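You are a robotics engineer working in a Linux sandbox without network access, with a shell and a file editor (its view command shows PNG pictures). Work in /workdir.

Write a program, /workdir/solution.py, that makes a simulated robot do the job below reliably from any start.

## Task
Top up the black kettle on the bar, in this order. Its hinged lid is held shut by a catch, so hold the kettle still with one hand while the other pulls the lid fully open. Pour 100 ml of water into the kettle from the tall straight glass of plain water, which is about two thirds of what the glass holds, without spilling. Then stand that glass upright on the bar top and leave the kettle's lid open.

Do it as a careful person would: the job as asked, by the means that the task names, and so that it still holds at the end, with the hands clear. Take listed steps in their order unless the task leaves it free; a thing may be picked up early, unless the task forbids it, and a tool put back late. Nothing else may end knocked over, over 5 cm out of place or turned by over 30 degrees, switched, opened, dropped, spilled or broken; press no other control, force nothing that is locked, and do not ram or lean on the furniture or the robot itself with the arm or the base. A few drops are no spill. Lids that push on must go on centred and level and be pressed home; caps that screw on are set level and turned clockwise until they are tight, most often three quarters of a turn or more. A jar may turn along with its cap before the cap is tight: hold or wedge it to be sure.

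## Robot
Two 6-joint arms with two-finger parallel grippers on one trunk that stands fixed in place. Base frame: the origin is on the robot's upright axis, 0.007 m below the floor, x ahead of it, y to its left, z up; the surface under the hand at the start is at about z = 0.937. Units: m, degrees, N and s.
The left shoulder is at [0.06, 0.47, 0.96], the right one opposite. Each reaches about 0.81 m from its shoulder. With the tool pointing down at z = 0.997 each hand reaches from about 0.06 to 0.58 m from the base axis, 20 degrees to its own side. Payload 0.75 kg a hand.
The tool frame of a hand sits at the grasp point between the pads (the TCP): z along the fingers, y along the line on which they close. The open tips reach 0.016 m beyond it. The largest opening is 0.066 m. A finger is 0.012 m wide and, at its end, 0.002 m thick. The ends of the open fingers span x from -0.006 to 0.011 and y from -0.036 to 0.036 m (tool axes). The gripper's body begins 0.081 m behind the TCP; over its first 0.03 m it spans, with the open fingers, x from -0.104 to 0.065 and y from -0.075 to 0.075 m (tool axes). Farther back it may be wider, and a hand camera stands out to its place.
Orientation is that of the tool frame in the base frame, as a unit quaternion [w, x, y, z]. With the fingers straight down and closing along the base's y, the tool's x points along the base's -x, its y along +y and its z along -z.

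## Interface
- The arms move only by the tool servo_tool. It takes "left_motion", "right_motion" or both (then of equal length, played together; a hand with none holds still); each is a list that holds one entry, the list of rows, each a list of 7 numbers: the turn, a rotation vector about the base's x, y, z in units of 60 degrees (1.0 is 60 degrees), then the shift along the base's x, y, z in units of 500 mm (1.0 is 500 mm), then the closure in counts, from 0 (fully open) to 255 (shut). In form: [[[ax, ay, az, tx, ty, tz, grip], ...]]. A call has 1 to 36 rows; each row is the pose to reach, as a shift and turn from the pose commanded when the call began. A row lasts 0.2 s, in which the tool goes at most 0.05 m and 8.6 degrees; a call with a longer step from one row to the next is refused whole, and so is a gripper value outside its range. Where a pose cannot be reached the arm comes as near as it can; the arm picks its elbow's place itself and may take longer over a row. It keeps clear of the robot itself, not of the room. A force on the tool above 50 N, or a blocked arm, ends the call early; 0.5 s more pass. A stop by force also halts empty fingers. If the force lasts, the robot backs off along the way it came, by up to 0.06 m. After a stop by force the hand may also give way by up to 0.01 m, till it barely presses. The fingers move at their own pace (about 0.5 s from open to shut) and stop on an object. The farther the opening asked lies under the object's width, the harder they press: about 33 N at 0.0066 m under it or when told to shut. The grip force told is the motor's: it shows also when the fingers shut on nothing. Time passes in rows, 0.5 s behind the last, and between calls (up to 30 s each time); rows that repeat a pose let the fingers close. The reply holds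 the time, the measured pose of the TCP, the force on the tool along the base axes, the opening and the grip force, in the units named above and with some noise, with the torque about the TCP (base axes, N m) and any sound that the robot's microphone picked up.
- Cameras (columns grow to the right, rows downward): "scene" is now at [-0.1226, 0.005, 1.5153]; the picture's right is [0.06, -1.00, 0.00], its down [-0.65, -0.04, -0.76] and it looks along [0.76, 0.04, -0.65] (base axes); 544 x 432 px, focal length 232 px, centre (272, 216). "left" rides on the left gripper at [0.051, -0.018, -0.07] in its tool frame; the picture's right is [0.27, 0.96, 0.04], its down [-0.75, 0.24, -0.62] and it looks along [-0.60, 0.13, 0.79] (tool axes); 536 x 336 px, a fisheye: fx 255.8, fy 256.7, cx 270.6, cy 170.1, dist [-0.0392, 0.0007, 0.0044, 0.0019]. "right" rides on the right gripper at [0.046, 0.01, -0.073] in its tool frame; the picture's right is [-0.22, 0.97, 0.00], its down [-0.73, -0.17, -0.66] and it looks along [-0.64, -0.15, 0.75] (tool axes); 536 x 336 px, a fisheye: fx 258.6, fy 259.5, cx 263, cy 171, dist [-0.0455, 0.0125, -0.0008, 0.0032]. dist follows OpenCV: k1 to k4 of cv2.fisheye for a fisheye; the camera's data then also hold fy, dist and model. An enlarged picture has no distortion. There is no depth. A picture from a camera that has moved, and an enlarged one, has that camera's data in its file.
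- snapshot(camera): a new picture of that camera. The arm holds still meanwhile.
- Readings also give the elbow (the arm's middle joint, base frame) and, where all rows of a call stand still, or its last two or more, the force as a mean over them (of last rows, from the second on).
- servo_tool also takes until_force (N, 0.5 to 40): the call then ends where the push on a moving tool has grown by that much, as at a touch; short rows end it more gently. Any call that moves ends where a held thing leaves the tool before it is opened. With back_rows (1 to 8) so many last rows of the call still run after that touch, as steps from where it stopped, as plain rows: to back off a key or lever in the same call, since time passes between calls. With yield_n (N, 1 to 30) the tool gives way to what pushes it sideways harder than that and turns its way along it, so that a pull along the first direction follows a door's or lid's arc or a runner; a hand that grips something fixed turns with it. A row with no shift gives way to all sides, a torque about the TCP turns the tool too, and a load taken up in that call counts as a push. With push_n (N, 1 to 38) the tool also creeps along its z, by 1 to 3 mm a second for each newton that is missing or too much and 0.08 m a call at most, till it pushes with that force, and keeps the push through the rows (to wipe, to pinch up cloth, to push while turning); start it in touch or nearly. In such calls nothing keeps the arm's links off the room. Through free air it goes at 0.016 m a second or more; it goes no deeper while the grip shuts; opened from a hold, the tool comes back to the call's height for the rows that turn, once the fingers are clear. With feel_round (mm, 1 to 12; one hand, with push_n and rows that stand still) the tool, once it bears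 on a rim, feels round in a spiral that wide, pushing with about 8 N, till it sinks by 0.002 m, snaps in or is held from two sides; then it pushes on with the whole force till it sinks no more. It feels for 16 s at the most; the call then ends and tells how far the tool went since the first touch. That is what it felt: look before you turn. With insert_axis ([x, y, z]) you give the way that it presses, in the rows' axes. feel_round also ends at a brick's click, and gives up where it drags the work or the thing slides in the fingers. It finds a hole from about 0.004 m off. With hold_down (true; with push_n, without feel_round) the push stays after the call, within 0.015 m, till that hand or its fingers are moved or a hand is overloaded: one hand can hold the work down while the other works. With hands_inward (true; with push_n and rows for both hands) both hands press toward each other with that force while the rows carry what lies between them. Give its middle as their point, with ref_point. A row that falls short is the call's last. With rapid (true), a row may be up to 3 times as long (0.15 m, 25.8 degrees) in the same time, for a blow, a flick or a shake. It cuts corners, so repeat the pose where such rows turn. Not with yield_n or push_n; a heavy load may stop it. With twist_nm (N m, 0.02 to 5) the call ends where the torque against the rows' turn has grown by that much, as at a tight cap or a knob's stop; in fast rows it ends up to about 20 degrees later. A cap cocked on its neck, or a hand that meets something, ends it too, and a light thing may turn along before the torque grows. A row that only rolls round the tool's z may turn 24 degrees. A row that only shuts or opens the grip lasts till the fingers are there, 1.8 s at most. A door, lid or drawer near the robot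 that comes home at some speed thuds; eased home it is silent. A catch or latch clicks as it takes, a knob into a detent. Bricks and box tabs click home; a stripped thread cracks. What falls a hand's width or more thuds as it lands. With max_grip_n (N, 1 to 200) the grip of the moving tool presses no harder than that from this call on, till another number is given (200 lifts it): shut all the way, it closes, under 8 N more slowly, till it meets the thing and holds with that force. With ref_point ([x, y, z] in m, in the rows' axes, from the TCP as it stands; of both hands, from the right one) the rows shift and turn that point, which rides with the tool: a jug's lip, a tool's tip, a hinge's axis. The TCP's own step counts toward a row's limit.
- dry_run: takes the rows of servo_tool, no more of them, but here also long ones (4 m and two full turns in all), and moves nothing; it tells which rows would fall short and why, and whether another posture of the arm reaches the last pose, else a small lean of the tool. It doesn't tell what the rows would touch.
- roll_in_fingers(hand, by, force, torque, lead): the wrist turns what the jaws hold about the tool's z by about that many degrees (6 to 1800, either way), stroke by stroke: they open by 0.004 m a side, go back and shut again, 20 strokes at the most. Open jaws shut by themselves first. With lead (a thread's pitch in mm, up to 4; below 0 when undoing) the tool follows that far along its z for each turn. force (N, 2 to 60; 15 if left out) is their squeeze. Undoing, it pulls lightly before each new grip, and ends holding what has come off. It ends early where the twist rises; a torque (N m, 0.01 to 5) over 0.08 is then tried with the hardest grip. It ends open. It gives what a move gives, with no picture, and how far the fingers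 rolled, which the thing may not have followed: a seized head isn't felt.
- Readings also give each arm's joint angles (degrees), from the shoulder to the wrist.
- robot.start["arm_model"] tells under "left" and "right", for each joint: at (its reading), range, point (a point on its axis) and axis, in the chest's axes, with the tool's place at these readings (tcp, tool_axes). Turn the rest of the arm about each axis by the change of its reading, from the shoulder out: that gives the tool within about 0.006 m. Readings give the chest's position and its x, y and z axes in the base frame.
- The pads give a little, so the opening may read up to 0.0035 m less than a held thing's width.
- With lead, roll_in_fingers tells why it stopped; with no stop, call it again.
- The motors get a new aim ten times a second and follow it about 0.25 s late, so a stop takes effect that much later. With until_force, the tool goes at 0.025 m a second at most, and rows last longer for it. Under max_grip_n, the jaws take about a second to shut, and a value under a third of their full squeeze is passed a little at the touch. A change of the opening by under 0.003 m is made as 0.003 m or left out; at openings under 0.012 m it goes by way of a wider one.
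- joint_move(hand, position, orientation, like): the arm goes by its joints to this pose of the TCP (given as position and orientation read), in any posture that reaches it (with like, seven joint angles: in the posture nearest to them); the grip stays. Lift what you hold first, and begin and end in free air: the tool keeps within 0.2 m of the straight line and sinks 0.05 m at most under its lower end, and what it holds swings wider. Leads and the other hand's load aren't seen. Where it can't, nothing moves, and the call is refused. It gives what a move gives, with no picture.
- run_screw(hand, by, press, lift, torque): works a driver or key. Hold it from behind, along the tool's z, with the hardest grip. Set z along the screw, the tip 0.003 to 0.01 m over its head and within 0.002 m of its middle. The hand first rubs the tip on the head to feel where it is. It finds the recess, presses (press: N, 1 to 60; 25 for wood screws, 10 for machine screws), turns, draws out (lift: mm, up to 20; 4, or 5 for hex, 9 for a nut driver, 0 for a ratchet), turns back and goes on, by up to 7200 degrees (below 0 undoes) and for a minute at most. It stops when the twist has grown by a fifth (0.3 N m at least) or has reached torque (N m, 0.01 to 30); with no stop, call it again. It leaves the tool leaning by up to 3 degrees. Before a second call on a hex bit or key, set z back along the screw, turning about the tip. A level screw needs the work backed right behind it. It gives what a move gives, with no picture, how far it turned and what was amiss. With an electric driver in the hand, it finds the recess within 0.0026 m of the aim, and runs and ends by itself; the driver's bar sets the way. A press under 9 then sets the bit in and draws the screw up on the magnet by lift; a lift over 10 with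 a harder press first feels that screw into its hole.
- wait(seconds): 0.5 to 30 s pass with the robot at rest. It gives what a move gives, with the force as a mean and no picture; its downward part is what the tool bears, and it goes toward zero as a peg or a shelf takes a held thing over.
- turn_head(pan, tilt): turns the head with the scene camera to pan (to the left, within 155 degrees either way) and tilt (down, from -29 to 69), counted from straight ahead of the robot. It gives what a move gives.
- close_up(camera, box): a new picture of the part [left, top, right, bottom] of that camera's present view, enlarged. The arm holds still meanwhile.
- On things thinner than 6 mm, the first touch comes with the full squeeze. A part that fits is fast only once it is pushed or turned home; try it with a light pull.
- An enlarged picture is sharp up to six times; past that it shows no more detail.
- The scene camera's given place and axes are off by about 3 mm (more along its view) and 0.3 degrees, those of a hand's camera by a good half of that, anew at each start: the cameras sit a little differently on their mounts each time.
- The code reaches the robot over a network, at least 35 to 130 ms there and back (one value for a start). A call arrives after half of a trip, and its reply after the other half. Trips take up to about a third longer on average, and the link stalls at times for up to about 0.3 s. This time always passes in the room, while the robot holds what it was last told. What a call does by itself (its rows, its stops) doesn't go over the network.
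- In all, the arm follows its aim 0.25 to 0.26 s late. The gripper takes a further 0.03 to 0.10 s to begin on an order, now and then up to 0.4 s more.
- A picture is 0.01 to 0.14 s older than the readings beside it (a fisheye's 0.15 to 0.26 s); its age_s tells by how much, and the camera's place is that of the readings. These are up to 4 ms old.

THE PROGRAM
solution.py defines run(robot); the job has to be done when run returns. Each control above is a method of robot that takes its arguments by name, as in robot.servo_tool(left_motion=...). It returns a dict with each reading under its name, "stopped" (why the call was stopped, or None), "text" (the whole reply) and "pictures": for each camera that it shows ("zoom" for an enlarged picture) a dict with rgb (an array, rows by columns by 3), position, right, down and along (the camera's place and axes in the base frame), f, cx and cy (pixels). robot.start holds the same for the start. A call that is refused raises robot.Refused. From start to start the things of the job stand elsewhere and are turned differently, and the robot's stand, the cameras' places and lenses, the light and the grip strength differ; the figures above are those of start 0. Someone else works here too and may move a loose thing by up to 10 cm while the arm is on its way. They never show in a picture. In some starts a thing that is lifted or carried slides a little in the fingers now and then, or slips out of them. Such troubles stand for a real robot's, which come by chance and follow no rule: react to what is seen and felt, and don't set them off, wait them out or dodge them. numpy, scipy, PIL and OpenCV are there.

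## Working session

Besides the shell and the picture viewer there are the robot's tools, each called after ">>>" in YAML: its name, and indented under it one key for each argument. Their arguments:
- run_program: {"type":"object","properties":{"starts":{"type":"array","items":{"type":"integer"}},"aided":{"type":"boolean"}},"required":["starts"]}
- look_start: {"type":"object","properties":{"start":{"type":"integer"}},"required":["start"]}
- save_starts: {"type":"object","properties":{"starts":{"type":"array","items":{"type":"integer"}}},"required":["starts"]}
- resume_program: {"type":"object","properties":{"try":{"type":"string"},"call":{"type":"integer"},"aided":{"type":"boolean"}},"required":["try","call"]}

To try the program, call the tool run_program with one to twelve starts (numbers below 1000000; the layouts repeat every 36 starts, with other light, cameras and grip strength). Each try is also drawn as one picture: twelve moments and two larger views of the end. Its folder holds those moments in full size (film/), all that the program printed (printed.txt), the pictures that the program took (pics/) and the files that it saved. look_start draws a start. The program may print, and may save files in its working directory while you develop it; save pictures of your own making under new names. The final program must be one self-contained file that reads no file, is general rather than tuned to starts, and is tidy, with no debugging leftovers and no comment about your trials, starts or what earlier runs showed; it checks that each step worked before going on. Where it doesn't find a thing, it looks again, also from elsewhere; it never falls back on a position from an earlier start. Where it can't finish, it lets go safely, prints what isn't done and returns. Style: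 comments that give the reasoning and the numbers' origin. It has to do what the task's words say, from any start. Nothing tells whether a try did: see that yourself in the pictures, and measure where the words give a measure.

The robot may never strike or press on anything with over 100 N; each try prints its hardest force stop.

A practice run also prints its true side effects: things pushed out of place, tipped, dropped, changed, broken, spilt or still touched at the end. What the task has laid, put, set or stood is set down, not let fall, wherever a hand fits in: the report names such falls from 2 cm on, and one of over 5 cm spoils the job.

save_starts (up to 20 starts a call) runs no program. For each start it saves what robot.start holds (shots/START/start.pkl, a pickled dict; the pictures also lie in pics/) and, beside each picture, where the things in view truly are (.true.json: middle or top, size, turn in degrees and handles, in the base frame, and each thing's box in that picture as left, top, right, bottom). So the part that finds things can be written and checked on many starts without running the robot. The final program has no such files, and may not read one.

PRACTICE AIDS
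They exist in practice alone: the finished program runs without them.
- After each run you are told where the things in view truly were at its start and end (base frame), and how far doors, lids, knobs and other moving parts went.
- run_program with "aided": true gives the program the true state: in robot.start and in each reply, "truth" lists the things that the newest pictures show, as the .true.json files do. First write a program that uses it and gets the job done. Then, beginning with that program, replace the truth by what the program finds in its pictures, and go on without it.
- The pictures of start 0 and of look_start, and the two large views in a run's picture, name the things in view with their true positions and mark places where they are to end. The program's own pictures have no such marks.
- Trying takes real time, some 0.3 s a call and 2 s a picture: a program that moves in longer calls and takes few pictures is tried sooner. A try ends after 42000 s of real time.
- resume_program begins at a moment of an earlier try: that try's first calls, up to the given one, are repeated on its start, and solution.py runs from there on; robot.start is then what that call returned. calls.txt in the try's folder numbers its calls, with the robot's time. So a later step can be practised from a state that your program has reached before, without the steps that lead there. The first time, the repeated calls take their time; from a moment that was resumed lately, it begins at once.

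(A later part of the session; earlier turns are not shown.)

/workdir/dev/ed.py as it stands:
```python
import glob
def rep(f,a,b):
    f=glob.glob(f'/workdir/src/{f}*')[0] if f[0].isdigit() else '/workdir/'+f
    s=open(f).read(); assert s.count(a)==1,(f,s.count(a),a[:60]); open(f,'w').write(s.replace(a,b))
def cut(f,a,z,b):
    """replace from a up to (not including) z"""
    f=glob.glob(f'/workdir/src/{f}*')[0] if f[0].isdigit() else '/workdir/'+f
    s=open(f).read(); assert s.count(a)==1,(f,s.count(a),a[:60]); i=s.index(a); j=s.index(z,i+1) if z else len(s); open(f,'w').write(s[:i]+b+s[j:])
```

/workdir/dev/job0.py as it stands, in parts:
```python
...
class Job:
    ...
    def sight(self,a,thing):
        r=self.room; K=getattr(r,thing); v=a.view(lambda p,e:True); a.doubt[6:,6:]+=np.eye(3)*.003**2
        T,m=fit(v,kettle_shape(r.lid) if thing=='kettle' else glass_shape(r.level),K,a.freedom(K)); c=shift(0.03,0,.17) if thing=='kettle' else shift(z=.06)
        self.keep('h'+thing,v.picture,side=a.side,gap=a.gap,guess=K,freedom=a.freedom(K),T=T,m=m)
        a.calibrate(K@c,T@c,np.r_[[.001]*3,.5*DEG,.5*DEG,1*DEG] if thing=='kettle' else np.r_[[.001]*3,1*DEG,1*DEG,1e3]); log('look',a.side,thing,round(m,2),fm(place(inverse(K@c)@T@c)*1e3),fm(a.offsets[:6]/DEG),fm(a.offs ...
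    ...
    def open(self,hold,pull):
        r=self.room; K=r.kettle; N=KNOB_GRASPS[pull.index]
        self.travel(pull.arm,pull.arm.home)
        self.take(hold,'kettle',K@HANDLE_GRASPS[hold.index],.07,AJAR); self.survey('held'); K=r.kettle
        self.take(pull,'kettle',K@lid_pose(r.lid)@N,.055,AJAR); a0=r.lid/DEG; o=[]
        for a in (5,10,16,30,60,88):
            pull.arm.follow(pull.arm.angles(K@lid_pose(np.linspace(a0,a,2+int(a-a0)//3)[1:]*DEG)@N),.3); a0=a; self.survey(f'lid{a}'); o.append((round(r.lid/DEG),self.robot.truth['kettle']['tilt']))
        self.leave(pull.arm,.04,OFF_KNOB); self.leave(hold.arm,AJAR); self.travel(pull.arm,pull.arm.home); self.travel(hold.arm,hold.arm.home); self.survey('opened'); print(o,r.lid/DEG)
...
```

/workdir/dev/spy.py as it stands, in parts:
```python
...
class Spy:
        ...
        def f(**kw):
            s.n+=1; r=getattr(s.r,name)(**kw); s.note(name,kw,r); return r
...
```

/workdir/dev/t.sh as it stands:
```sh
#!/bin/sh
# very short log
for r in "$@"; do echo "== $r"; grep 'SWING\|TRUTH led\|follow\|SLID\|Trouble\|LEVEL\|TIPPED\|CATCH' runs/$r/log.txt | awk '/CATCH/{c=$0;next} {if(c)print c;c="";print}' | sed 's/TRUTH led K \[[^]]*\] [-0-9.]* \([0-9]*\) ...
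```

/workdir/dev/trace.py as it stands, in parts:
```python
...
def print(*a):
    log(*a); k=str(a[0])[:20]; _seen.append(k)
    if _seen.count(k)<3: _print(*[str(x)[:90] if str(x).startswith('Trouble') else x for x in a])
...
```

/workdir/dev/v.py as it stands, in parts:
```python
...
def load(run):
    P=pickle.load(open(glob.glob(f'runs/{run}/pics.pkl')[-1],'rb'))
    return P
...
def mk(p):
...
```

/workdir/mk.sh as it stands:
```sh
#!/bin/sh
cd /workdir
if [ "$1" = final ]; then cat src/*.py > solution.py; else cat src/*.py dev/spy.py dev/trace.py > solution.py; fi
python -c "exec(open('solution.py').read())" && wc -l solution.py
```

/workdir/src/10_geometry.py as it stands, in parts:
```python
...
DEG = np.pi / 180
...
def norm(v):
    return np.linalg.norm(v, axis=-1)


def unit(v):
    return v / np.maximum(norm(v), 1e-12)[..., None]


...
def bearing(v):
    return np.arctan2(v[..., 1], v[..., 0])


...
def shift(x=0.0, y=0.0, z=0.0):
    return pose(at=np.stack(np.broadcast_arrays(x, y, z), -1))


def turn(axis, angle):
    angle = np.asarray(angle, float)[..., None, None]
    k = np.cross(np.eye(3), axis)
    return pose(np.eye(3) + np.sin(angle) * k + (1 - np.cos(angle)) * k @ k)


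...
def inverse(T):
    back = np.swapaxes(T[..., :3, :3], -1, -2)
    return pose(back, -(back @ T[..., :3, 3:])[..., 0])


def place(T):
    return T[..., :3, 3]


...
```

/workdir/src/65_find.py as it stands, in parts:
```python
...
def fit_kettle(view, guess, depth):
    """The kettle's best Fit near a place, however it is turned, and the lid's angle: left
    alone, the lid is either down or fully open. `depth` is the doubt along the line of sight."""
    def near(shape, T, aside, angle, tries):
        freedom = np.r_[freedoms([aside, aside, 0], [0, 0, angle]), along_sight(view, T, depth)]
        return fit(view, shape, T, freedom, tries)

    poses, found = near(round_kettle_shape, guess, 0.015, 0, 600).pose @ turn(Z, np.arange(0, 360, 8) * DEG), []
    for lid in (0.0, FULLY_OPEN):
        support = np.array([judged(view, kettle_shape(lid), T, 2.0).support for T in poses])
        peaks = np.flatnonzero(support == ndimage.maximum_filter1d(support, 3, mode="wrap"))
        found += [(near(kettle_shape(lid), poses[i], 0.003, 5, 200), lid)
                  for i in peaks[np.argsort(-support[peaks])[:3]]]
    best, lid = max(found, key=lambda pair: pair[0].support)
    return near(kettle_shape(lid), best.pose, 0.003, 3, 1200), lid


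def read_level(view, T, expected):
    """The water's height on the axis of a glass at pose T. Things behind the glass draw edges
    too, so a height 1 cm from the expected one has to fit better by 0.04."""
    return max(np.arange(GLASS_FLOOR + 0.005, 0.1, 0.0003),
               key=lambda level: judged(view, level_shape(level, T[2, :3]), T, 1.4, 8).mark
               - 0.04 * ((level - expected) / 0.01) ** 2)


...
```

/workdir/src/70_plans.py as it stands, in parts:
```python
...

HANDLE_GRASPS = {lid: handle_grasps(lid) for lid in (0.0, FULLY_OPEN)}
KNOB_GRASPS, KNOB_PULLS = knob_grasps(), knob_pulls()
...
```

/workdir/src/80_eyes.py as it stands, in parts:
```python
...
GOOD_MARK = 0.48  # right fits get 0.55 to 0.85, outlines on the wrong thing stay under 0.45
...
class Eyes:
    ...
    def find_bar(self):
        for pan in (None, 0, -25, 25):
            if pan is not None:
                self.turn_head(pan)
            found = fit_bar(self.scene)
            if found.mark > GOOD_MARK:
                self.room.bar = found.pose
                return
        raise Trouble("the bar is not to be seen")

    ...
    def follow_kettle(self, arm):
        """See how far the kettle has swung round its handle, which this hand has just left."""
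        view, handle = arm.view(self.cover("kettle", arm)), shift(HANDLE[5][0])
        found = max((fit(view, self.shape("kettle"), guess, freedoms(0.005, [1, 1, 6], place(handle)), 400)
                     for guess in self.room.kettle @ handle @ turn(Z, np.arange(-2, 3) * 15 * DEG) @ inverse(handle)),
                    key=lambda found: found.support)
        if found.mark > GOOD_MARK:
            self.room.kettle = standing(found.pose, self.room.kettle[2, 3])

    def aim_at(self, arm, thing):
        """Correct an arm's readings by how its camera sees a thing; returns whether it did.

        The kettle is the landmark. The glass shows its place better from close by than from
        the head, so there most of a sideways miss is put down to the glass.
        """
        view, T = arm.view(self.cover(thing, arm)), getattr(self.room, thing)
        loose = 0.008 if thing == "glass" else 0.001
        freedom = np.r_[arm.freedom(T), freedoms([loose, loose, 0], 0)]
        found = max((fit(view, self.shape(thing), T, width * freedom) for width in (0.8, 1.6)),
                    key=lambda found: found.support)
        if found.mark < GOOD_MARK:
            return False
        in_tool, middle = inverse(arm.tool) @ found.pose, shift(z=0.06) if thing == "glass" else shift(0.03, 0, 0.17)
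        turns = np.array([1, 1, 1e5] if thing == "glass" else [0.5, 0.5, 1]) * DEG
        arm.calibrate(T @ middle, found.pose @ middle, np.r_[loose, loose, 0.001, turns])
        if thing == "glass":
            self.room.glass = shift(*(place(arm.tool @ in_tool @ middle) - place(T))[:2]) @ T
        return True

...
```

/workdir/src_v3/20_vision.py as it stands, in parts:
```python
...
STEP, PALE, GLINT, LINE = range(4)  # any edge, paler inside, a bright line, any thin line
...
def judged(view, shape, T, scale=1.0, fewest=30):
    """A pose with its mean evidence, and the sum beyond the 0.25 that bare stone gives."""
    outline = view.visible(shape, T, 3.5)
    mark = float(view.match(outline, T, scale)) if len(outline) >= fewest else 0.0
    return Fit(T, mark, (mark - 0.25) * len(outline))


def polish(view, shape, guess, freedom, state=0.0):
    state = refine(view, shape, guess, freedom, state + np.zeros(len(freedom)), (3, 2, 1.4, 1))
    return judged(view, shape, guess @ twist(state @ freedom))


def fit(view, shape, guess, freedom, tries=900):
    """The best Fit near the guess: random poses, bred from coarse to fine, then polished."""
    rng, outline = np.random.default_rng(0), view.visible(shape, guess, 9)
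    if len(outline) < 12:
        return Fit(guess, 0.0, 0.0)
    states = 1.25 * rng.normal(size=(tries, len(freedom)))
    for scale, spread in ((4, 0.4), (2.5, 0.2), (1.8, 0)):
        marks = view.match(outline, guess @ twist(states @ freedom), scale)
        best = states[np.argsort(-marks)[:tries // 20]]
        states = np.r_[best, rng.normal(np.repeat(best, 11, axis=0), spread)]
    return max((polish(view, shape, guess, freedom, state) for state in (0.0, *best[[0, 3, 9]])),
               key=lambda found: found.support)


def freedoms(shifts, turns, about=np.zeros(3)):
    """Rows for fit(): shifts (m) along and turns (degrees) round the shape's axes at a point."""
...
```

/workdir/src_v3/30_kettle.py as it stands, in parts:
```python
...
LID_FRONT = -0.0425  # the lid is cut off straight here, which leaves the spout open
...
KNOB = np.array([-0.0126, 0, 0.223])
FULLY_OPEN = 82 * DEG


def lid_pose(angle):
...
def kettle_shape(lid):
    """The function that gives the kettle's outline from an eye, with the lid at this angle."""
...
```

>>> run_program:
  starts: [115,122,124,125,127,129,133]
  aided: true

```text
start 115: the program ran to its end; ended at 544 s after 246 calls; force stops 0; side effects: none; picture: runs/039_start115/film.png
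truly, at the start (base frame, m): kettle middle [0.393, -0.128, 1.036], turned 94.0 degrees; kettle lid middle [0.395, -0.156, 1.137], turned to -0.0 degrees (shut 0.0, open 82.0); tall glass middle [0.5, 0.089, 1.013], turned -133.0 degrees; bar top top [0.635, -0.025, 0.938], turned -86.0 degrees
truly, at the end (base frame, m): kettle middle [0.411, -0.133, 1.036], turned 100.0 degrees; kettle lid middle [0.406, -0.112, 1.194], turned to 81.9 degrees (shut 0.0, open 82.0); tall glass middle [0.5, 0.088, 1.013], turned -133.0 degrees; bar top top [0.635, -0.025, 0.938], turned -86.0 degrees
truly, parts that move: kettle lid turns from 0 (shut) to 82 (open) degrees: -0 at the start, -0 to 82 on the way, 81.9 at the end; kettle switch turns from 0 (shut) to 14 (open) degrees: -0 at the start, -0 to -0 on the way, 0 at the end; top left bar cupboard drawer slides from 0 (shut) to 455 (open) mm: 0 at the start, 0 to 0 on the way, 0 at the end; right bar cupboard drawer slides from 0 (shut) to 455 (open) mm: 0 at the start, 0 to 0 on the way, 0 at the end; atomiser button slides from 0 (shut) to 4 (open) mm: -0 at the start, -0 to -0 on the way, -0 at the end; gift box lid turns from 0 (shut) to 170 (open) degrees: -0 at the start, -0 to -0 on the way, -0 at the end; light switch rocker turns from -7 (shut) to 7 (open) degrees: 7 at the start, 7 to 7 on the way, 7 at the end; second left bar cupboard drawer slides from 0 (shut) to 455 (open) mm: 0 at the start, 0 to 0 on the way, 0 at the end
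Done: about 104 ml poured.
O l75 r66 Pl r-67 r-97 [70.4 54.8 35.6] scene [72.5 33.2]

start 122: the program ran to its end; ended at 537 s after 243 calls; force stops 0; side effects: none; picture: runs/039_start122/film.png
truly, at the start (base frame, m): kettle middle [0.498, -0.084, 1.033], turned 105.0 degrees; kettle lid middle [0.505, -0.111, 1.133], turned to -0.0 degrees (shut 0.0, open 82.0); tall glass middle [0.587, 0.092, 1.01], turned -165.0 degrees; hip flask cap middle [0.694, -0.491, 1.027], turned -113.0 degrees; right bar cupboard drawer middle [0.486, -0.376, 0.782], slid to 0.0 (shut 0.0, open 0.455); round hip flask middle [0.694, -0.491, 0.982], turned -113.0 degrees
truly, at the end (base frame, m): kettle middle [0.505, -0.076, 1.033], turned 108.0 degrees; kettle lid middle [0.498, -0.056, 1.191], turned to 82.0 degrees (shut 0.0, open 82.0); tall glass middle [0.586, 0.097, 1.01], turned -161.0 degrees; light switch rocker middle [0.437, -0.833, 1.298], turned to 7.0 degrees (shut -7.0, open 7.0)
truly, parts that move: kettle lid turns from 0 (shut) to 82 (open) degrees: -0 at the start, -0 to 82 on the way, 82 at the end; right bar cupboard drawer slides from 0 (shut) to 455 (open) mm: 0 at the start, 0 to 0 on the way, 0 at the end; kettle switch turns from 0 (shut) to 14 (open) degrees: -0 at the start, -0 to -0 on the way, 0 at the end; top left bar cupboard drawer slides from 0 (shut) to 455 (open) mm: 0 at the start, 0 to 0 on the way, 0 at the end; second left bar cupboard drawer slides from 0 (shut) to 455 (open) mm: 0 at the start, 0 to 0 on the way, 0 at the end; gift box lid turns from 0 (shut) to 170 (open) degrees: -0 at the start, -0 to -0 on the way, -0 at the end; light switch rocker turns from -7 (shut) to 7 (open) degrees: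 7 at the start, 7 to 7 on the way, 7 at the end
Done: about 109 ml poured.
O r105 r44 Pl r-88 l-62 [70.1 55.4 31.7] scene [72.5 31.1]

start 124: the program ran to its end; ended at 1531 s after 684 calls; force stops 0; side effects: none; picture: runs/039_start124/film.png
truly, at the start (base frame, m): kettle middle [0.503, -0.023, 1.036], turned -18.0 degrees; kettle lid middle [0.477, -0.014, 1.137], turned to -0.0 degrees (shut 0.0, open 82.0); tall glass middle [0.693, 0.104, 1.014], turned 118.0 degrees; bar top top [0.762, -0.069, 0.939], turned -90.0 degrees; kettle switch middle [0.496, -0.122, 0.961], turned to -0.0 degrees (shut 0.0, open 14.0)
truly, at the end (base frame, m): kettle middle [0.496, -0.023, 1.036], turned -17.0 degrees; kettle lid middle [0.517, -0.029, 1.195], turned to 81.9 degrees (shut 0.0, open 82.0); tall glass middle [0.599, 0.179, 1.014], turned 125.0 degrees
truly, parts that move: kettle lid turns from 0 (shut) to 82 (open) degrees: -0 at the start, -0 to 82 on the way, 81.9 at the end; kettle switch turns from 0 (shut) to 14 (open) degrees: -0 at the start, -0 to -0 on the way, 0 at the end; gift box lid turns from 0 (shut) to 170 (open) degrees: -0 at the start, -0 to -0 on the way, -0 at the end; right bar cupboard drawer slides from 0 (shut) to 455 (open) mm: 0 at the start, 0 to 0 on the way, 0 at the end; top left bar cupboard drawer slides from 0 (shut) to 455 (open) mm: 0 at the start, 0 to 0 on the way, 0 at the end; light switch rocker turns from -7 (shut) to 7 (open) degrees: 7 at the start, 7 to 7 on the way, 7 at the end; second left bar cupboard drawer slides from 0 (shut) to 455 (open) mm: 0 at the start, 0 to 0 on the way, 0 at the end
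Trouble: the glass has slid by 78 mm in the fingers
Trouble: the right hand fell short
Done: about 105 ml poured.
r-90 O r84 r-68 r-24 O Gl Pl Pl r82 r-107 O r102 r44 r-93 O r87 r26 r26 [71.9 71.0 55.1 31.4] scene [73.1 33.2]

start 125: the program ran to its end; ended at 520 s after 234 calls; force stops 0; side effects: none; picture: runs/039_start125/film.png
truly, at the start (base frame, m): kettle middle [0.495, -0.026, 1.035], turned -16.0 degrees; kettle lid middle [0.468, -0.018, 1.135], turned to -0.0 degrees (shut 0.0, open 82.0); tall glass middle [0.483, 0.174, 1.012], turned 176.0 degrees; bar top top [0.654, 0.098, 0.937], turned -95.0 degrees; light switch rocker middle [0.448, -0.645, 1.3], turned to 7.0 degrees (shut -7.0, open 7.0); kettle switch middle [0.491, -0.126, 0.959], turned to -0.0 degrees (shut 0.0, open 14.0); hip flask cap middle [0.701, -0.327, 1.029], turned -140.0 degrees
truly, at the end (base frame, m): kettle middle [0.494, -0.028, 1.035], turned -14.0 degrees; kettle lid middle [0.515, -0.033, 1.193], turned to 81.8 degrees (shut 0.0, open 82.0); tall glass middle [0.483, 0.172, 1.012], turned 170.0 degrees; bar top top [0.654, 0.098, 0.937], turned -95.0 degrees; light switch rocker middle [0.448, -0.645, 1.3], turned to 7.0 degrees (shut -7.0, open 7.0)
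truly, parts that move: kettle lid turns from 0 (shut) to 82 (open) degrees: -0 at the start, -0 to 82 on the way, 81.8 at the end; light switch rocker turns from -7 (shut) to 7 (open) degrees: 7 at the start, 7 to 7 on the way, 7 at the end; kettle switch turns from 0 (shut) to 14 (open) degrees: -0 at the start, -0 to -0 on the way, 0 at the end; gift box lid turns from 0 (shut) to 170 (open) degrees: -0 at the start, -0 to -0 on the way, -0 at the end; right bar cupboard drawer slides from 0 (shut) to 455 (open) mm: 0 at the start, 0 to 0 on the way, 0 at the end; top left bar cupboard drawer slides from 0 (shut) to 455 (open) mm: 0 at the start, 0 to 0 on the way, 0 at the end; second left bar cupboard drawer slides from 0 (shut) to 455 (open) mm: 0 at the start, 0 to 0 on the way, 0 at the end
Done: about 99 ml poured.
r-75 r-29 O Pl r74 r28 [70.1 55.4 34.7] scene [72.5 35.0]

start 127: the program ran to its end; ended at 409 s after 199 calls; force stops 0; side effects: none; picture: runs/039_start127/film.png
truly, at the start (base frame, m): kettle middle [0.422, 0.005, 1.021], turned -94.0 degrees; kettle lid middle [0.424, 0.033, 1.122], turned to -0.0 degrees (shut 0.0, open 82.0); tall glass middle [0.416, 0.39, 0.998], turned 4.0 degrees; bar top top [0.651, 0.189, 0.923], turned -87.0 degrees; light switch rocker middle [0.563, -0.577, 1.286], turned to 7.0 degrees (shut -7.0, open 7.0); top left bar cupboard drawer middle [0.506, 0.481, 0.771], slid to 0.0 (shut 0.0, open 0.455)
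truly, at the end (base frame, m): kettle middle [0.405, 0.009, 1.021], turned -107.0 degrees; kettle lid middle [0.399, -0.012, 1.18], turned to 81.9 degrees (shut 0.0, open 82.0); tall glass middle [0.416, 0.39, 0.998], turned 6.0 degrees; bar top top [0.651, 0.189, 0.923], turned -87.0 degrees; light switch rocker middle [0.563, -0.577, 1.286], turned to 7.0 degrees (shut -7.0, open 7.0)
truly, parts that move: kettle lid turns from 0 (shut) to 82 (open) degrees: -0 at the start, -0 to 82 on the way, 81.9 at the end; light switch rocker turns from -7 (shut) to 7 (open) degrees: 7 at the start, 7 to 7 on the way, 7 at the end; top left bar cupboard drawer slides from 0 (shut) to 455 (open) mm: 0 at the start, 0 to 0 on the way, 0 at the end; kettle switch turns from 0 (shut) to 14 (open) degrees: -0 at the start, -0 to -0 on the way, 0 at the end; right bar cupboard drawer slides from 0 (shut) to 455 (open) mm: 0 at the start, 0 to 0 on the way, 0 at the end; gift box lid turns from 0 (shut) to 170 (open) degrees: -0 at the start, -0 to -0 on the way, -0 at the end; second left bar cupboard drawer slides from 0 (shut) to 455 (open) mm: 0 at the start, 0 to 0 on the way, 0 at the end
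Trouble: the left hand does not see the kettle where it was
Done: about 93 ml poured.
r-15 O O Pl [70.1 51.5 36.2] scene [72.5 37.1]

start 129: the program ran to its end; ended at 422 s after 211 calls; force stops 0; side effects: none; picture: runs/039_start129/film.png
truly, at the start (base frame, m): kettle middle [0.421, -0.021, 1.035], turned -106.0 degrees; kettle lid middle [0.429, 0.006, 1.136], turned to -0.0 degrees (shut 0.0, open 82.0); tall glass middle [0.514, 0.281, 1.012], turned 73.0 degrees; top left bar cupboard drawer middle [0.514, 0.357, 0.784], slid to 0.0 (shut 0.0, open 0.455)
truly, at the end (base frame, m): kettle middle [0.421, -0.017, 1.035], turned -106.0 degrees; kettle lid middle [0.416, -0.038, 1.193], turned to 81.9 degrees (shut 0.0, open 82.0); tall glass middle [0.515, 0.278, 1.012], turned 71.0 degrees; bar top top [0.649, 0.061, 0.937], turned -88.0 degrees
truly, parts that move: kettle lid turns from 0 (shut) to 82 (open) degrees: -0 at the start, -0 to 82 on the way, 81.9 at the end; top left bar cupboard drawer slides from 0 (shut) to 455 (open) mm: 0 at the start, 0 to 0 on the way, 0 at the end; kettle switch turns from 0 (shut) to 14 (open) degrees: -0 at the start, -0 to -0 on the way, 0 at the end; right bar cupboard drawer slides from 0 (shut) to 455 (open) mm: 0 at the start, 0 to 0 on the way, 0 at the end; second left bar cupboard drawer slides from 0 (shut) to 455 (open) mm: 0 at the start, 0 to 0 on the way, 0 at the end
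Trouble: the glass has slid by 28 mm in the fingers
Done: about 103 ml poured.
r-15 O Pl Pl r18 [70.1 56.9 31.4] scene [73.1 34.1]

start 133: the program ran to its end; ended at 537 s after 242 calls; force stops 0; side effects: none; picture: runs/039_start133/film.png
truly, at the start (base frame, m): kettle middle [0.502, -0.105, 1.026], turned -148.0 degrees; kettle lid middle [0.526, -0.09, 1.127], turned to -0.0 degrees (shut 0.0, open 82.0); tall glass middle [0.522, 0.111, 1.003], turned 34.0 degrees; bar top top [0.701, -0.033, 0.928], turned -93.0 degrees; light switch rocker middle [0.524, -0.784, 1.291], turned to 7.0 degrees (shut -7.0, open 7.0)
truly, at the end (base frame, m): kettle middle [0.502, -0.107, 1.026], turned -151.0 degrees; kettle lid middle [0.483, -0.118, 1.184], turned to 81.9 degrees (shut 0.0, open 82.0); tall glass middle [0.522, 0.111, 1.003], turned 11.0 degrees
truly, parts that move: kettle lid turns from 0 (shut) to 82 (open) degrees: -0 at the start, -0 to 82 on the way, 81.9 at the end; light switch rocker turns from -7 (shut) to 7 (open) degrees: 7 at the start, 7 to 7 on the way, 7 at the end; kettle switch turns from 0 (shut) to 14 (open) degrees: -0 at the start, -0 to -0 on the way, 0 at the end; right bar cupboard drawer slides from 0 (shut) to 455 (open) mm: 0 at the start, 0 to 0 on the way, 0 at the end; top left bar cupboard drawer slides from 0 (shut) to 455 (open) mm: 0 at the start, 0 to 0 on the way, 0 at the end; gift box lid turns from 0 (shut) to 170 (open) degrees: -0 at the start, -0 to -0 on the way, -0 at the end; second left bar cupboard drawer slides from 0 (shut) to 455 (open) mm: 0 at the start, 0 to 0 on the way, 0 at the end
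Done: about 98 ml poured.
r-15 O r92 r44 Pl r-120 [73.4 55.7 35.0] scene [72.8 35.6]
```

```bash
cd /workdir && awk '/FILL/{n++} n==1' runs/039_start124/log.txt | sed -n '9,40p' | cut -c1-125; dev/t.sh 039_start124; grep -B8 -A4 'does not see' runs/039_start127/log.txt | cut -c1-130
```

```text
  #271 l t594.6 [0.645 0.165 1.000] F [-16 7 0] gap 0.066 0.1  
  #272 l t595.6 [0.645 0.165 1.000] F [-16 7 2] gap 0.066 0.1  
  #273 l t596.6 [0.645 0.165 1.000] F [-15 7 2] gap 0.066 0.0  
  #274 l t597.7 [0.645 0.165 1.000] F [-14 8 1] gap 0.066 0.0  
  #275 l t598.7 [0.645 0.165 1.000] F [-15 7 2] gap 0.066 0.2  
  #276 l t599.9 [0.645 0.164 1.000] F [-13 6 1] gap 0.0547 32.9  
  #277 l t602.7 [0.646 0.163 1.025] F [2 1 -13] gap 0.0547 33.2  
  #278 l t604.0 [0.646 0.163 1.041] F [2 -1 -13] gap 0.0547 33.7  
P55 gauge [0.69, 0.7, 0.65, 0.64, 0.55] 1 slip [0.2 1.8 -0.0] [-0.2 -0.8 0.0] tilt 1.4/1 [-4 -9 -3] burden 0.95
  #281 l t610.5 [0.512 0.097 1.123] F [4 -3 -12] gap 0.0562 32.8  
POUR [330 60] 0.042
P56 gauge [0.57, 0.57, 0.59, 0.46, 0.56] 1 slip [-5.0 -0.3 -0.0] [0.0 -0.6 0.0] tilt 20.1/16 [-20 -25 76] burden 0.91
LEVEL 70.4 expected 71.6
P57 check [0.64] 238 [-2 -3 -4 0] lid 82/81.7 tilt 0
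  #286 l t618.1 [0.507 0.093 1.160] F [17 -10 1] gap 0.0559 32.3  
P58 gauge [0.36, 0.39, 0.35, 0.39, 0.6] 1 slip [27.6 0.2 -71.6] [-0.3 -24.4 0.0] tilt 45.1/43 [-3 -13 3] burden 0.93
  #289 l t623.2 [0.496 0.085 1.188] F [-7 5 -7] gap 0.0556 30.6  
Trouble: the glass has slid by 78 mm in the fingers
  #290 l t628.7 [0.618 0.170 1.107] F [29 -16 6] gap 0.0556 30.4  
P59 gauge [0.48, 0.72, 0.7, 0.75, 0.68] 1 slip [4.8 -1.3 -2.7] [-1.2 -8.3 -0.0] tilt 8.1/8 [-0 -7 -1] burden 1.04
  #293 l t634.1 [0.623 0.167 1.085] F [-27 16 -17] gap 0.0556 30.9  
  #294 l t635.8 [0.622 0.168 1.079] F [32 -19 8] gap 0.0556 30.8  
  #295 l t636.8 [0.622 0.168 1.072] F [34 -17 6] gap 0.0556 30.9  
  #296 l t637.8 [0.621 0.167 1.069] F [31 -17 7] gap 0.0556 31.0  
  #297 l t638.8 [0.621 0.168 1.070] F [26 -16 8] gap 0.0556 31.2  
  #298 l t641.2 [0.624 0.167 1.069] F [14 -9 20] gap 0.0554 30.0  
  #299 l t642.5 [0.624 0.167 1.056] F [2 -0 4] gap 0.066 0.0  
  #300 l t645.7 [0.566 0.200 1.136] F [19 -11 8] gap 0.066 0.0  
  #301 l t653.5 [0.227 0.471 1.164] F [8 -1 8] gap 0.066 0.0  
  #302 l t654.5 [0.215 0.472 1.163] F [7 -2 7] gap 0.066 0.0  
P60 rec kettle [0.67] 256 True [-2 -3 -4 0] lid 82/81.7 tilt 0
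P61 rec glass [0.71] 172 True [-7 -5 -1] level 73.1
== 039_start124
t1 f52[-144 114 -4 98] s[81 108 2 -69] CATCH 12 11 26 0 9.8 SWING [-0.1 -0.2 -0.2 1.1 0.2 0.9] 82.0 tilt 1 f144[-3 -5 -3 -1] t10 f52[8 -3 -3 -8] s[16 -79 1 38] t1 f88[-3 -7 -3 -1] s[12 -45 1 24] t1 f113[-2 -3 -3 -0] s[6 -10 2 5] CATCH 27 11 29 0 11.9 SWING [0.3 -0.2 0.1 -0.1 0.5 -2.1] 82.0 tilt 2 SWING [0.3 2.8 1.0 0.1 -0.2 0.1] 80.9 tilt 2 f151[-4 -4 -3 -0] s[-2 0 0 -0] L 70.4 e 71.6 Trouble: the glass has slid by 78 mm in the fingers L 69.5 e 71.6 T 75.5 lip [-21 11 282] L 53.6 e 50.8 T 81.4 lip [-14 6 279] L 29.9 e 33.7 t3 f74[1 -13 -4 7] s[13 -80 0 32] t0 f72[-9 32 -4 19] s[61 96 1 -57] CATCH 6 4 16 0 5.6 SWING [0.1 0.0 -0.2 0.1 0.4 1.5] 82.0 tilt 1 f158[0 -4 -4 0] t0 f106[-6 6 -4 2] s[10 -8 1 1] t2 f76[-6 -31 -3 16] s[-13 -7 1 3] t2 f66[-7 20 -3 13] s[56 105 1 -57] CATCH 6 4 14 0 5.5 SWING [0.1 -0.1 -0.1 0.2 0.3 1.5] 82.0 tilt 2 f162[-0 -5 -3 1] t0 Trouble: the right hand fell short s[6 -8 1 4] t0 f135[-5 9 -3 1] s[-6 -19 1 4] t0 f109[-6 -18 -3 9] s[-8 -4 1 3] 
  #113 r t208.7 [0.383 -0.060 1.013] F [-7 -10 1] gap 0.046 0.0  
  #114 r t209.9 [0.383 -0.060 1.012] F [-10 -12 1] gap 0.0154 32.9  
  #115 l t217.8 [0.369 0.279 1.147] F [-8 11 -8] gap 0.0659 0.1  
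  #116 l t223.2 [0.280 0.042 1.132] F [0 -21 4] gap 0.0659 0.2  
P22 check [0.53] 85 [1 -0 -4 -0] lid 0/81.9 tilt 0
P23 aim kettle [0.48, 0.48] 55 True left [-0.7 0.2 0.1 2.3 -0.1 4.8] [-2.3 -0.7 -2.3] 
  #120 l t228.3 [0.355 0.042 1.155] F [-16 20 -8] gap 0.0655 0.1  
P24 aim kettle [0.29, 0.4] 36 False left [-0.7 0.2 0.1 2.3 -0.1 4.8] [-2.3 -0.7 -2.3] 
Trouble: the left hand does not see the kettle where it was
  #123 l t231.4 [0.358 0.043 1.153] F [-14 22 -8] gap 0.0462 0.0  
  #124 l t233.2 [0.333 0.042 1.184] F [1 2 -9] gap 0.0465 0.1  
  #125 l t235.0 [0.289 0.034 1.205] F [-1 22 -10] gap 0.0465 0.0  
  #126 r t237.0 [0.385 -0.059 1.012] F [3 3 2] gap 0.0464 0.1  
```

```bash
cd /workdir; cat dev/v.py; sed -n 60,100p src/30_kettle.py; grep 'rec kettle' runs/039_start127/log.txt | cut -c1-90; grep -h 'rec kettle.*True' runs/03[2-9]*/log.txt | grep 'lid 0/[78]\|lid 82/[0-6]\.\|lid 82/-'
```

```text
"""v.py run idx... : draw logged pictures"""
import pickle,glob,sys,time
for f in sorted(glob.glob('src/*.py')): exec(open(f).read())
exec('def draw('+open('dev/common.py').read().split('def draw(')[1])
np.set_printoptions(linewidth=200,suppress=True,precision=1,legacy='1.25')
def load(run):
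    P=pickle.load(open(glob.glob(f'runs/{run}/pics.pkl')[-1],'rb'))
    return P
class _A:
    def __init__(s,b): s.b=b; s.q=0
    def balls(s,q): return s.b
def mk(p):
    pic=dict(p['pic']); pic['rgb']=cv2.imdecode(pic['rgb'],1); r=Room(); vars(r).update(p['room'])
    e=Eyes.__new__(Eyes); e.room=r; e.arms=[_A(b) for b in p['balls']]; th='glass' if 'glass' in p['tag'] or p['tag']=='gauge' else 'kettle'
    if pic.get('model')=='fisheye':
        i=int(np.argmin([norm(place(t)-pic['position']) for t in p['tools']])); c=e.cover(th,e.arms[i]); tool,gap=p['tools'][i],p['gaps'][i]
        def un(points,eye):
            steps=np.minimum(np.arange(0.02,0.125,0.004)[:,None],norm(points-eye)); rays=carry(inverse(tool),eye+steps[...,None]*unit(points-eye))
            return (to_fingers(rays,gap).min(0)>0.003)&(c(points,eye) if p['tag']!='gauge' else True)
    else: un=e.cover(th)
    return View(pic,un),(held_glass_shape if p['tag']=='gauge' else e.shape(th)),r
if __name__=='__main__':
    P=load(sys.argv[1]); ims=[]
    for i in sys.argv[2:]:
        p=P[int(i)]; v,sh,r=mk(p); T=p['fit'][0]; im=draw(v,sh,T,1)
        if p.get('level'): draw(v,level_shape(p['level'],T[2,:3]),T,1,im=im,col=(255,255,0))
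        ims.append(im)
    sheet(ims,min(len(ims),2 if len(ims)==4 else 3))
    body += spout * np.maximum(0, (body[..., 2:] - 0.151) / 0.043) ** 2
    core, section = rounded(HANDLE, 110), circle(20)
    across = np.cross(unit(np.gradient(core, axis=0)), Y)[:, None]
    handle = core[:, None] + HANDLE_RADIUS * (section[:, :1] * Y + section[:, 1:2] * across)
    lid, knob = lathe(rounded(LID, 44), 160), lathe(rounded(KNOB_SIDE, 30), 40) + KNOB[0] * X
    rim = around * RIM_RADIUS + spout + RIM_HEIGHT * Z
    return [with_normals(surface) for surface in (body, handle, lid, knob)], rim


KETTLE_SURFACES, KETTLE_RIM = kettle_parts()


def kettle_bands(eye):
    """The near halves of the steel rim and of the edge between the body and its darker foot."""
    return np.r_[ring_outline(KETTLE_RIM, eye, GLINT, (0, 1)),
                 ring_outline(circle(160) * 0.0786 + 0.0175 * Z, eye, PALE, (0.25, 1), -1)]


def kettle_shape(lid):
    """The function that gives the kettle's outline from an eye, with the lid at this angle."""
    def shape(eye):
        lid_eye = carry(lid_pose(-lid), eye)
        body, handle = (silhouette(surface, eye) for surface in KETTLE_SURFACES[:2])
        dome, knob = (silhouette(surface, lid_eye) for surface in KETTLE_SURFACES[2:])
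        front = np.linspace([LID_FRONT, -0.036, 0.2018], [LID_FRONT, 0.036, 0.2018], 40)
        top = np.r_[dome[dome[:, 0] > LID_FRONT], knob, curve_outline(front, lid_eye, STEP)]
        far_rim = ring_outline(KETTLE_RIM, eye, GLINT, (-1, 0))
        rows = np.r_[moved(lid_pose(lid), top), body, handle, kettle_bands(eye),
                     far_rim[(far_rim[:, 0] < LID_FRONT) | (lid > 0.3)]]
        return rows[in_sight(rows[:, :3], eye, lambda p: to_kettle(p, lid), 0.0015)]
    return shape


def round_kettle_shape(eye):
    """What shows of the kettle however it is turned."""
    aside = turn(Z, bearing(eye))  # this puts the spout out of sight
    eye = carry(inverse(aside), eye)
    body = silhouette(KETTLE_SURFACES[0][::2, ::2], eye)
    return moved(aside, np.r_[body[body[:, 2] < 0.16], kettle_bands(eye)])


P1 rec kettle [0.69] 252 True [-1 1 -4 -0] lid 0/-0.0 tilt 0
P8 rec kettle [0.7] 259 True [0 0 -4 1] lid 0/-0.0 tilt 0
P17 rec kettle [0.61] 212 True [0 0 -4 1] lid 0/82.0 tilt 0
P26 rec kettle [0.62] 219 True [1 0 -5 -1] lid 82/82.0 tilt 0
P40 rec kettle [0.6] 206 True [1 0 -5 1] lid 82/81.9 tilt 0
P17 rec kettle [0.61] 212 True [0 0 -4 1] lid 0/82.0 tilt 0
```

```bash
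cd /workdir && python dev/v.py 039_start127 17 26
```

```text
(no output)
```

View /workdir/pics/a.png

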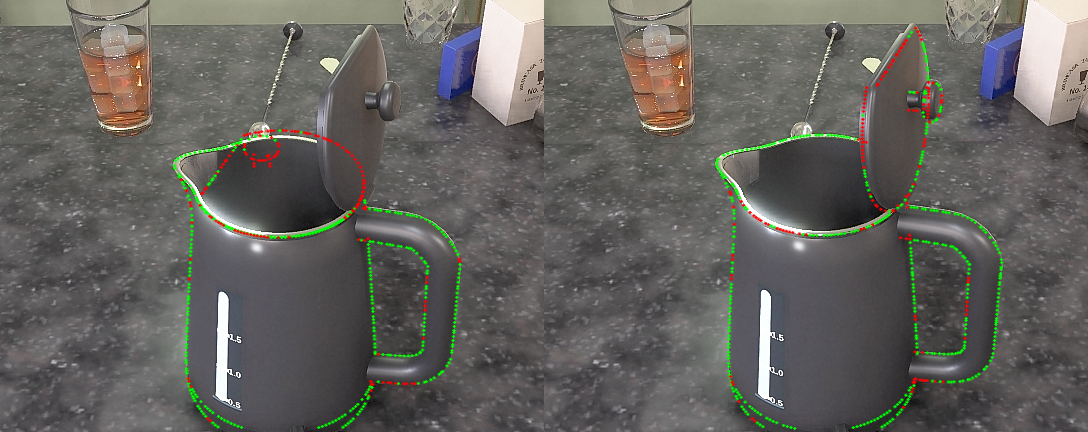

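```bash
cd /workdir && cat > dev/a12.py <<'E'
exec(open('dev/v.py').read().split("if __name__")[0])
def top(lid):
    def sh(eye):
        r=kettle_shape(lid)(eye); far=(r[:,:2]@unit(eye[:2])<0.02)|(r[:,2]>.212)
        return r[(r[:,2]>.196)&far&((r[:,0]>LID_FRONT-.001))]
    return sh
def rim(eye):
    r=top(FULLY_OPEN)(eye); return r[r[:,6]==GLINT]
def one(f):
    out=[]
    for i,p in enumerate(pickle.load(open(f,'rb'))):
        if p['tag']=='rec kettle' and p['fit'][1]>.48 and 'kettle lid' in p['truth']:
            v,sh,r=mk(p); T=p['fit'][0]; t=p['truth']['kettle lid']['now']
            a=[judged(v,kettle_shape(l),T).support for l in(0,FULLY_OPEN)]
            b=[judged(v,top(l),T,1.4,5).mark for l in(0,2.9*DEG,FULLY_OPEN)]
            out.append((f[5:-9],i,t,bearing(T[:3,0])/DEG,a[1]-a[0],*b,judged(v,rim,T,1.4,5).mark))
    return out
import multiprocessing as mp
R=sum(mp.Pool(2).map(one,glob.glob('runs/02[6-9]*/pics.pkl')+glob.glob('runs/0[3-9]*/pics.pkl')),[])
A=np.array([r[2:] for r in R]); np.set_printoptions(precision=2)
for name,m in(('shut',A[:,0]<1.5),('ajar',(A[:,0]>1.5)&(A[:,0]<10)),('open',A[:,0]>70)):
    B=A[m]; P=lambda x:np.percentile(x,[0,5,50,95,100])
    print(name,m.sum(),'support',P(B[:,2]),'\n  diff',P(B[:,5]-np.maximum(B[:,3],B[:,4])),'open',P(B[:,5]),'shut',P(np.maximum(B[:,3],B[:,4])),'rim',P(B[:,6]))
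E
OMP_NUM_THREADS=1 python dev/a12.py
```

```text
shut 126 support [-120.71 -105.23  -88.27  -61.64  -34.64] 
  diff [-0.64 -0.61 -0.51 -0.32 -0.26] open [0.09 0.11 0.17 0.3  0.34] shut [0.49 0.57 0.66 0.77 0.78] rim [0.   0.01 0.16 0.42 0.59]
ajar 39 support [-101.33  -92.07  -67.21  -37.11  -28.02] 
  diff [-0.62 -0.6  -0.48 -0.3  -0.26] open [0.11 0.12 0.2  0.29 0.35] shut [0.53 0.54 0.66 0.74 0.76] rim [0.02 0.05 0.15 0.35 0.48]
open 214 support [  9.17  30.98  54.57  81.9  101.15] 
  diff [0.16 0.27 0.39 0.5  0.56] open [0.47 0.57 0.68 0.8  0.85] shut [0.18 0.2  0.27 0.47 0.59] rim [0.02 0.19 0.78 0.87 0.91]
```

```bash
cd /workdir && python - <<'E'
exec(open('dev/ed.py').read())
rep('30','''def round_kettle_shape''','''def lid_shape(lid):
    """Like kettle_shape(), but only what tells an open lid from a shut one."""
    def shape(eye):
        rows = kettle_shape(lid)(eye)
        beyond_near_rim = (rows[:, :2] @ unit(eye[:2]) < 0.02) | (rows[:, 2] > 0.212)
        return rows[beyond_near_rim & (rows[:, 2] > 0.196) & (rows[:, 0] > LID_FRONT - 0.001)]
    return shape


def round_kettle_shape''')
cut('65','    poses, found = near(round','def read_level','''    poses = near(round_kettle_shape, guess, 0.015, 0, 600).pose @ turn(Z, np.arange(0, 360, 8) * DEG)
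    fits = []
    for shape in map(kettle_shape, LID_RESTS):
        support = np.array([judged(view, shape, T, 2.0).support for T in poses])
        peaks = np.flatnonzero(support == ndimage.maximum_filter1d(support, 3, mode="wrap"))
        fits += [near(shape, poses[i], 0.003, 5, 200) for i in peaks[np.argsort(-support[peaks])[:3]]]
    best = strongest(fits).pose
    lid = max(LID_RESTS, key=lambda lid: judged(view, lid_shape(lid), best, 1.4, 5).mark)
    return near(kettle_shape(lid), best, 0.003, 3, 1200), lid


''')
rep('65','''and the lid's angle: left
    alone, the lid is either down or fully open. `depth` is the doubt along the line of sight."""''','''and the lid's angle.
    `depth` is the doubt along the line of sight."""''')
rep('30','FULLY_OPEN = 82 * DEG\n','FULLY_OPEN = 82 * DEG\nLID_RESTS = 0.0, FULLY_OPEN  # left alone, the lid is either down or at its stop\n')
rep('70','for lid in (0.0, FULLY_OPEN)}','for lid in LID_RESTS}')
rep('20','''    return max((polish(view, shape, guess, freedom, state) for state in (0.0, *best[[0, 3, 9]])),
               key=lambda found: found.support)
''','''    return strongest(polish(view, shape, guess, freedom, state) for state in (0.0, *best[[0, 3, 9]]))
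''')
rep('20','def polish(','''def strongest(fits):
    return max(fits, key=lambda found: found.support)


def polish(''')
cut('80','        found = max((fit(view, self.shape("kettle"), guess','        if found.mark > GOOD_MARK:\n            self.room.kettle = standing','''        guesses = self.room.kettle @ handle @ turn(Z, np.arange(-60, 61, 15) * DEG) @ inverse(handle)
        freedom = freedoms(0.006, [1, 1, 6], place(handle))
        found = strongest(fit(view, self.shape("kettle"), guess, freedom, 400) for guess in guesses)
''')
cut('80','        found = max((fit(view, self.shape(thing), T','        if found.mark < GOOD_MARK:\n            return False','''        found = strongest(fit(view, self.shape(thing), T, width * freedom) for width in (0.8, 1.6))
''')
E
./mk.sh; cat > dev/a13.py <<'E'
exec(open('dev/v.py').read().split("if __name__")[0])
def one(f):
    n=0
    for i,p in enumerate(pickle.load(open(f,'rb'))):
        if p['tag']=='rec kettle' and p['fit'][1]>.48 and 'kettle lid' in p['truth']:
            v,sh,r=mk(p); T=p['fit'][0]; t=p['truth']['kettle lid']['now']; n+=1
            F,l=fit_kettle(v,T@shift(.006,-.005),.0005)
            if (l>0)!=(t>40) or norm(place(F.pose)-place(T))>.003: print(f,i,l,t,F.mark,norm(place(F.pose)-place(T)),flush=True)
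    return n
print(sum(map(one,glob.glob('runs/03[7-9]*/pics.pkl'))))
E
(OMP_NUM_THREADS=1 python dev/a13.py > /tmp/a13.txt 2>&1 &) ; grep 'LEAD\|SLID' runs/039_start124/log.txt | paste - - | cut -c1-100; awk '/LEAD/{n++} n==1' runs/039_start124/log.txt | grep -v 'TRUTH  K'| sed -n '12,26p' | cut -c1-125;  awk '/LEAD/{n++} n==2' runs/039_start124/log.txt | sed -n '12,26p' | cut -c1-125
```

```text
1930 solution.py
LEAD kettle right (100,-0,z0.13) 0.72 [-10 20 0 -90]	SLID err [81 108 2 -69]
LEAD kettle right (180,-0,z0.13) 0.92 [20 33 -2 84]	SLID err [16 -79 1 38]
LEAD kettle right (130,-0,z0.13) 0.84 [-107 78 -1 -68]	SLID err [12 -45 1 24]
LEAD kettle right (190,12,z0.12) 1.0 [-31 -8 -1 -24]	SLID err [6 -10 2 5]
LEAD glass left (310,16,z0.06) 0.71 [-64 77 -0 -0]	SLID err [-2 0 0 -0]
LEAD kettle right (120,-0,z0.13) 0.81 [22 91 -0 82]	SLID err [13 -80 0 32]
LEAD kettle right (100,-0,z0.10) 0.69 [14 49 -0 -107]	SLID err [61 96 1 -57]
LEAD kettle right (160,-0,z0.10) 0.78 [8 -56 -1 102]	SLID err [10 -8 1 1]
LEAD kettle right (90,-0,z0.13) 0.61 [-85 17 -1 44]	SLID err [-13 -7 1 3]
LEAD kettle right (100,-0,z0.10) 0.67 [1 -33 -1 -93]	SLID err [56 105 1 -57]
LEAD kettle right (160,-0,z0.10) 0.91 [21 -15 -1 87]	SLID err [6 -8 1 4]
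LEAD kettle right (140,12,z0.12) 0.95 [-93 11 -1 26]	SLID err [-6 -19 1 4]
LEAD kettle right (90,12,z0.09) 0.67 [-24 26 -1 26]	SLID err [-8 -4 1 3]
  #19 r t39.1 [0.595 -0.034 1.061] F [-22 -11 1] gap 0.046 0.0  
  #20 r t40.4 [0.596 -0.034 1.061] F [-5 -2 1] gap 0.0166 33.4  
  #21 r t48.2 [0.558 -0.157 1.058] F [20 5 -2] gap 0.016 32.8  
  #22 r t55.8 [0.459 -0.127 1.058] F [-3 -21 6] gap 0.0159 32.9  
  #23 r t56.8 [0.448 -0.112 1.057] F [-5 -18 6] gap 0.0159 32.4  
  #24 r t58.2 [0.446 -0.112 1.056] F [8 -0 9] gap 0.0157 33.3  
TRUTH led K [0.514, -0.103, 1.037] -179.0 1 lid -0.0 G [0.693, 0.104, 1.014] 0
  #26 r t59.6 [0.439 -0.105 1.051] F [1 -0 5] gap 0.0458 0.1  
  #27 r t62.6 [0.339 -0.093 1.053] F [5 16 -6] gap 0.0458 0.1  
P7 follow [0.57, 0.54, 0.6, 0.63, 0.65] 52 [-144 114 -4 98] lid 0/-0.0 tilt 0
  #30 r t67.3 [0.339 -0.093 1.053] F [0 -4 0] gap 0.0657 0.0  
  #31 r t74.6 [0.414 -0.144 1.274] F [-0 5 -4] gap 0.0657 0.1  
  #32 r t75.9 [0.368 -0.104 1.221] F [-1 3 -7] gap 0.0657 0.1  
  #33 r t83.4 [0.214 -0.466 1.164] F [3 2 -5] gap 0.0657 0.1  
P8 rec kettle [0.25] 0 False [-144 114 -4 98] lid 0/-0.0 tilt 0
  #103 r t234.1 [0.451 -0.109 1.066] F [-8 -12 1] gap 0.0459 0.0  
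  #104 r t235.3 [0.452 -0.109 1.065] F [-8 -13 2] gap 0.0152 33.2  
  #105 r t243.2 [0.428 -0.186 1.063] F [-13 2 0] gap 0.015 33.0  
  #106 r t250.0 [0.518 -0.227 1.059] F [-23 5 2] gap 0.0147 33.0  
  #107 r t251.1 [0.528 -0.241 1.059] F [-23 6 2] gap 0.0148 32.7  
  #108 r t252.9 [0.529 -0.242 1.059] F [-3 6 -13] gap 0.0147 33.2  
TRUTH led K [0.473, -0.189, 1.042] -55.0 10 lid 82.0 G [0.693, 0.104, 1.014] 0
  #110 r t254.2 [0.533 -0.248 1.065] F [0 2 -8] gap 0.0461 1.6  
  #111 r t257.0 [0.524 -0.349 1.066] F [-16 4 0] gap 0.0458 0.1  
P24 follow [0.34, 0.41, 0.42, 0.61, 0.62] 52 [8 -3 -3 -8] lid 82/2.9 tilt 0
  #114 r t261.8 [0.524 -0.349 1.066] F [-2 1 0] gap 0.0657 0.0  
  #115 r t266.8 [0.609 -0.489 1.252] F [15 -2 2] gap 0.0657 0.0  
  #116 r t268.1 [0.600 -0.551 1.200] F [12 -2 1] gap 0.0657 0.1  
  #117 r t274.2 [0.219 -0.469 1.160] F [8 -1 8] gap 0.0657 0.1  
P25 rec kettle [0.64] 212 True [-4 -5 -3 0] lid 0/2.9 tilt 0
```

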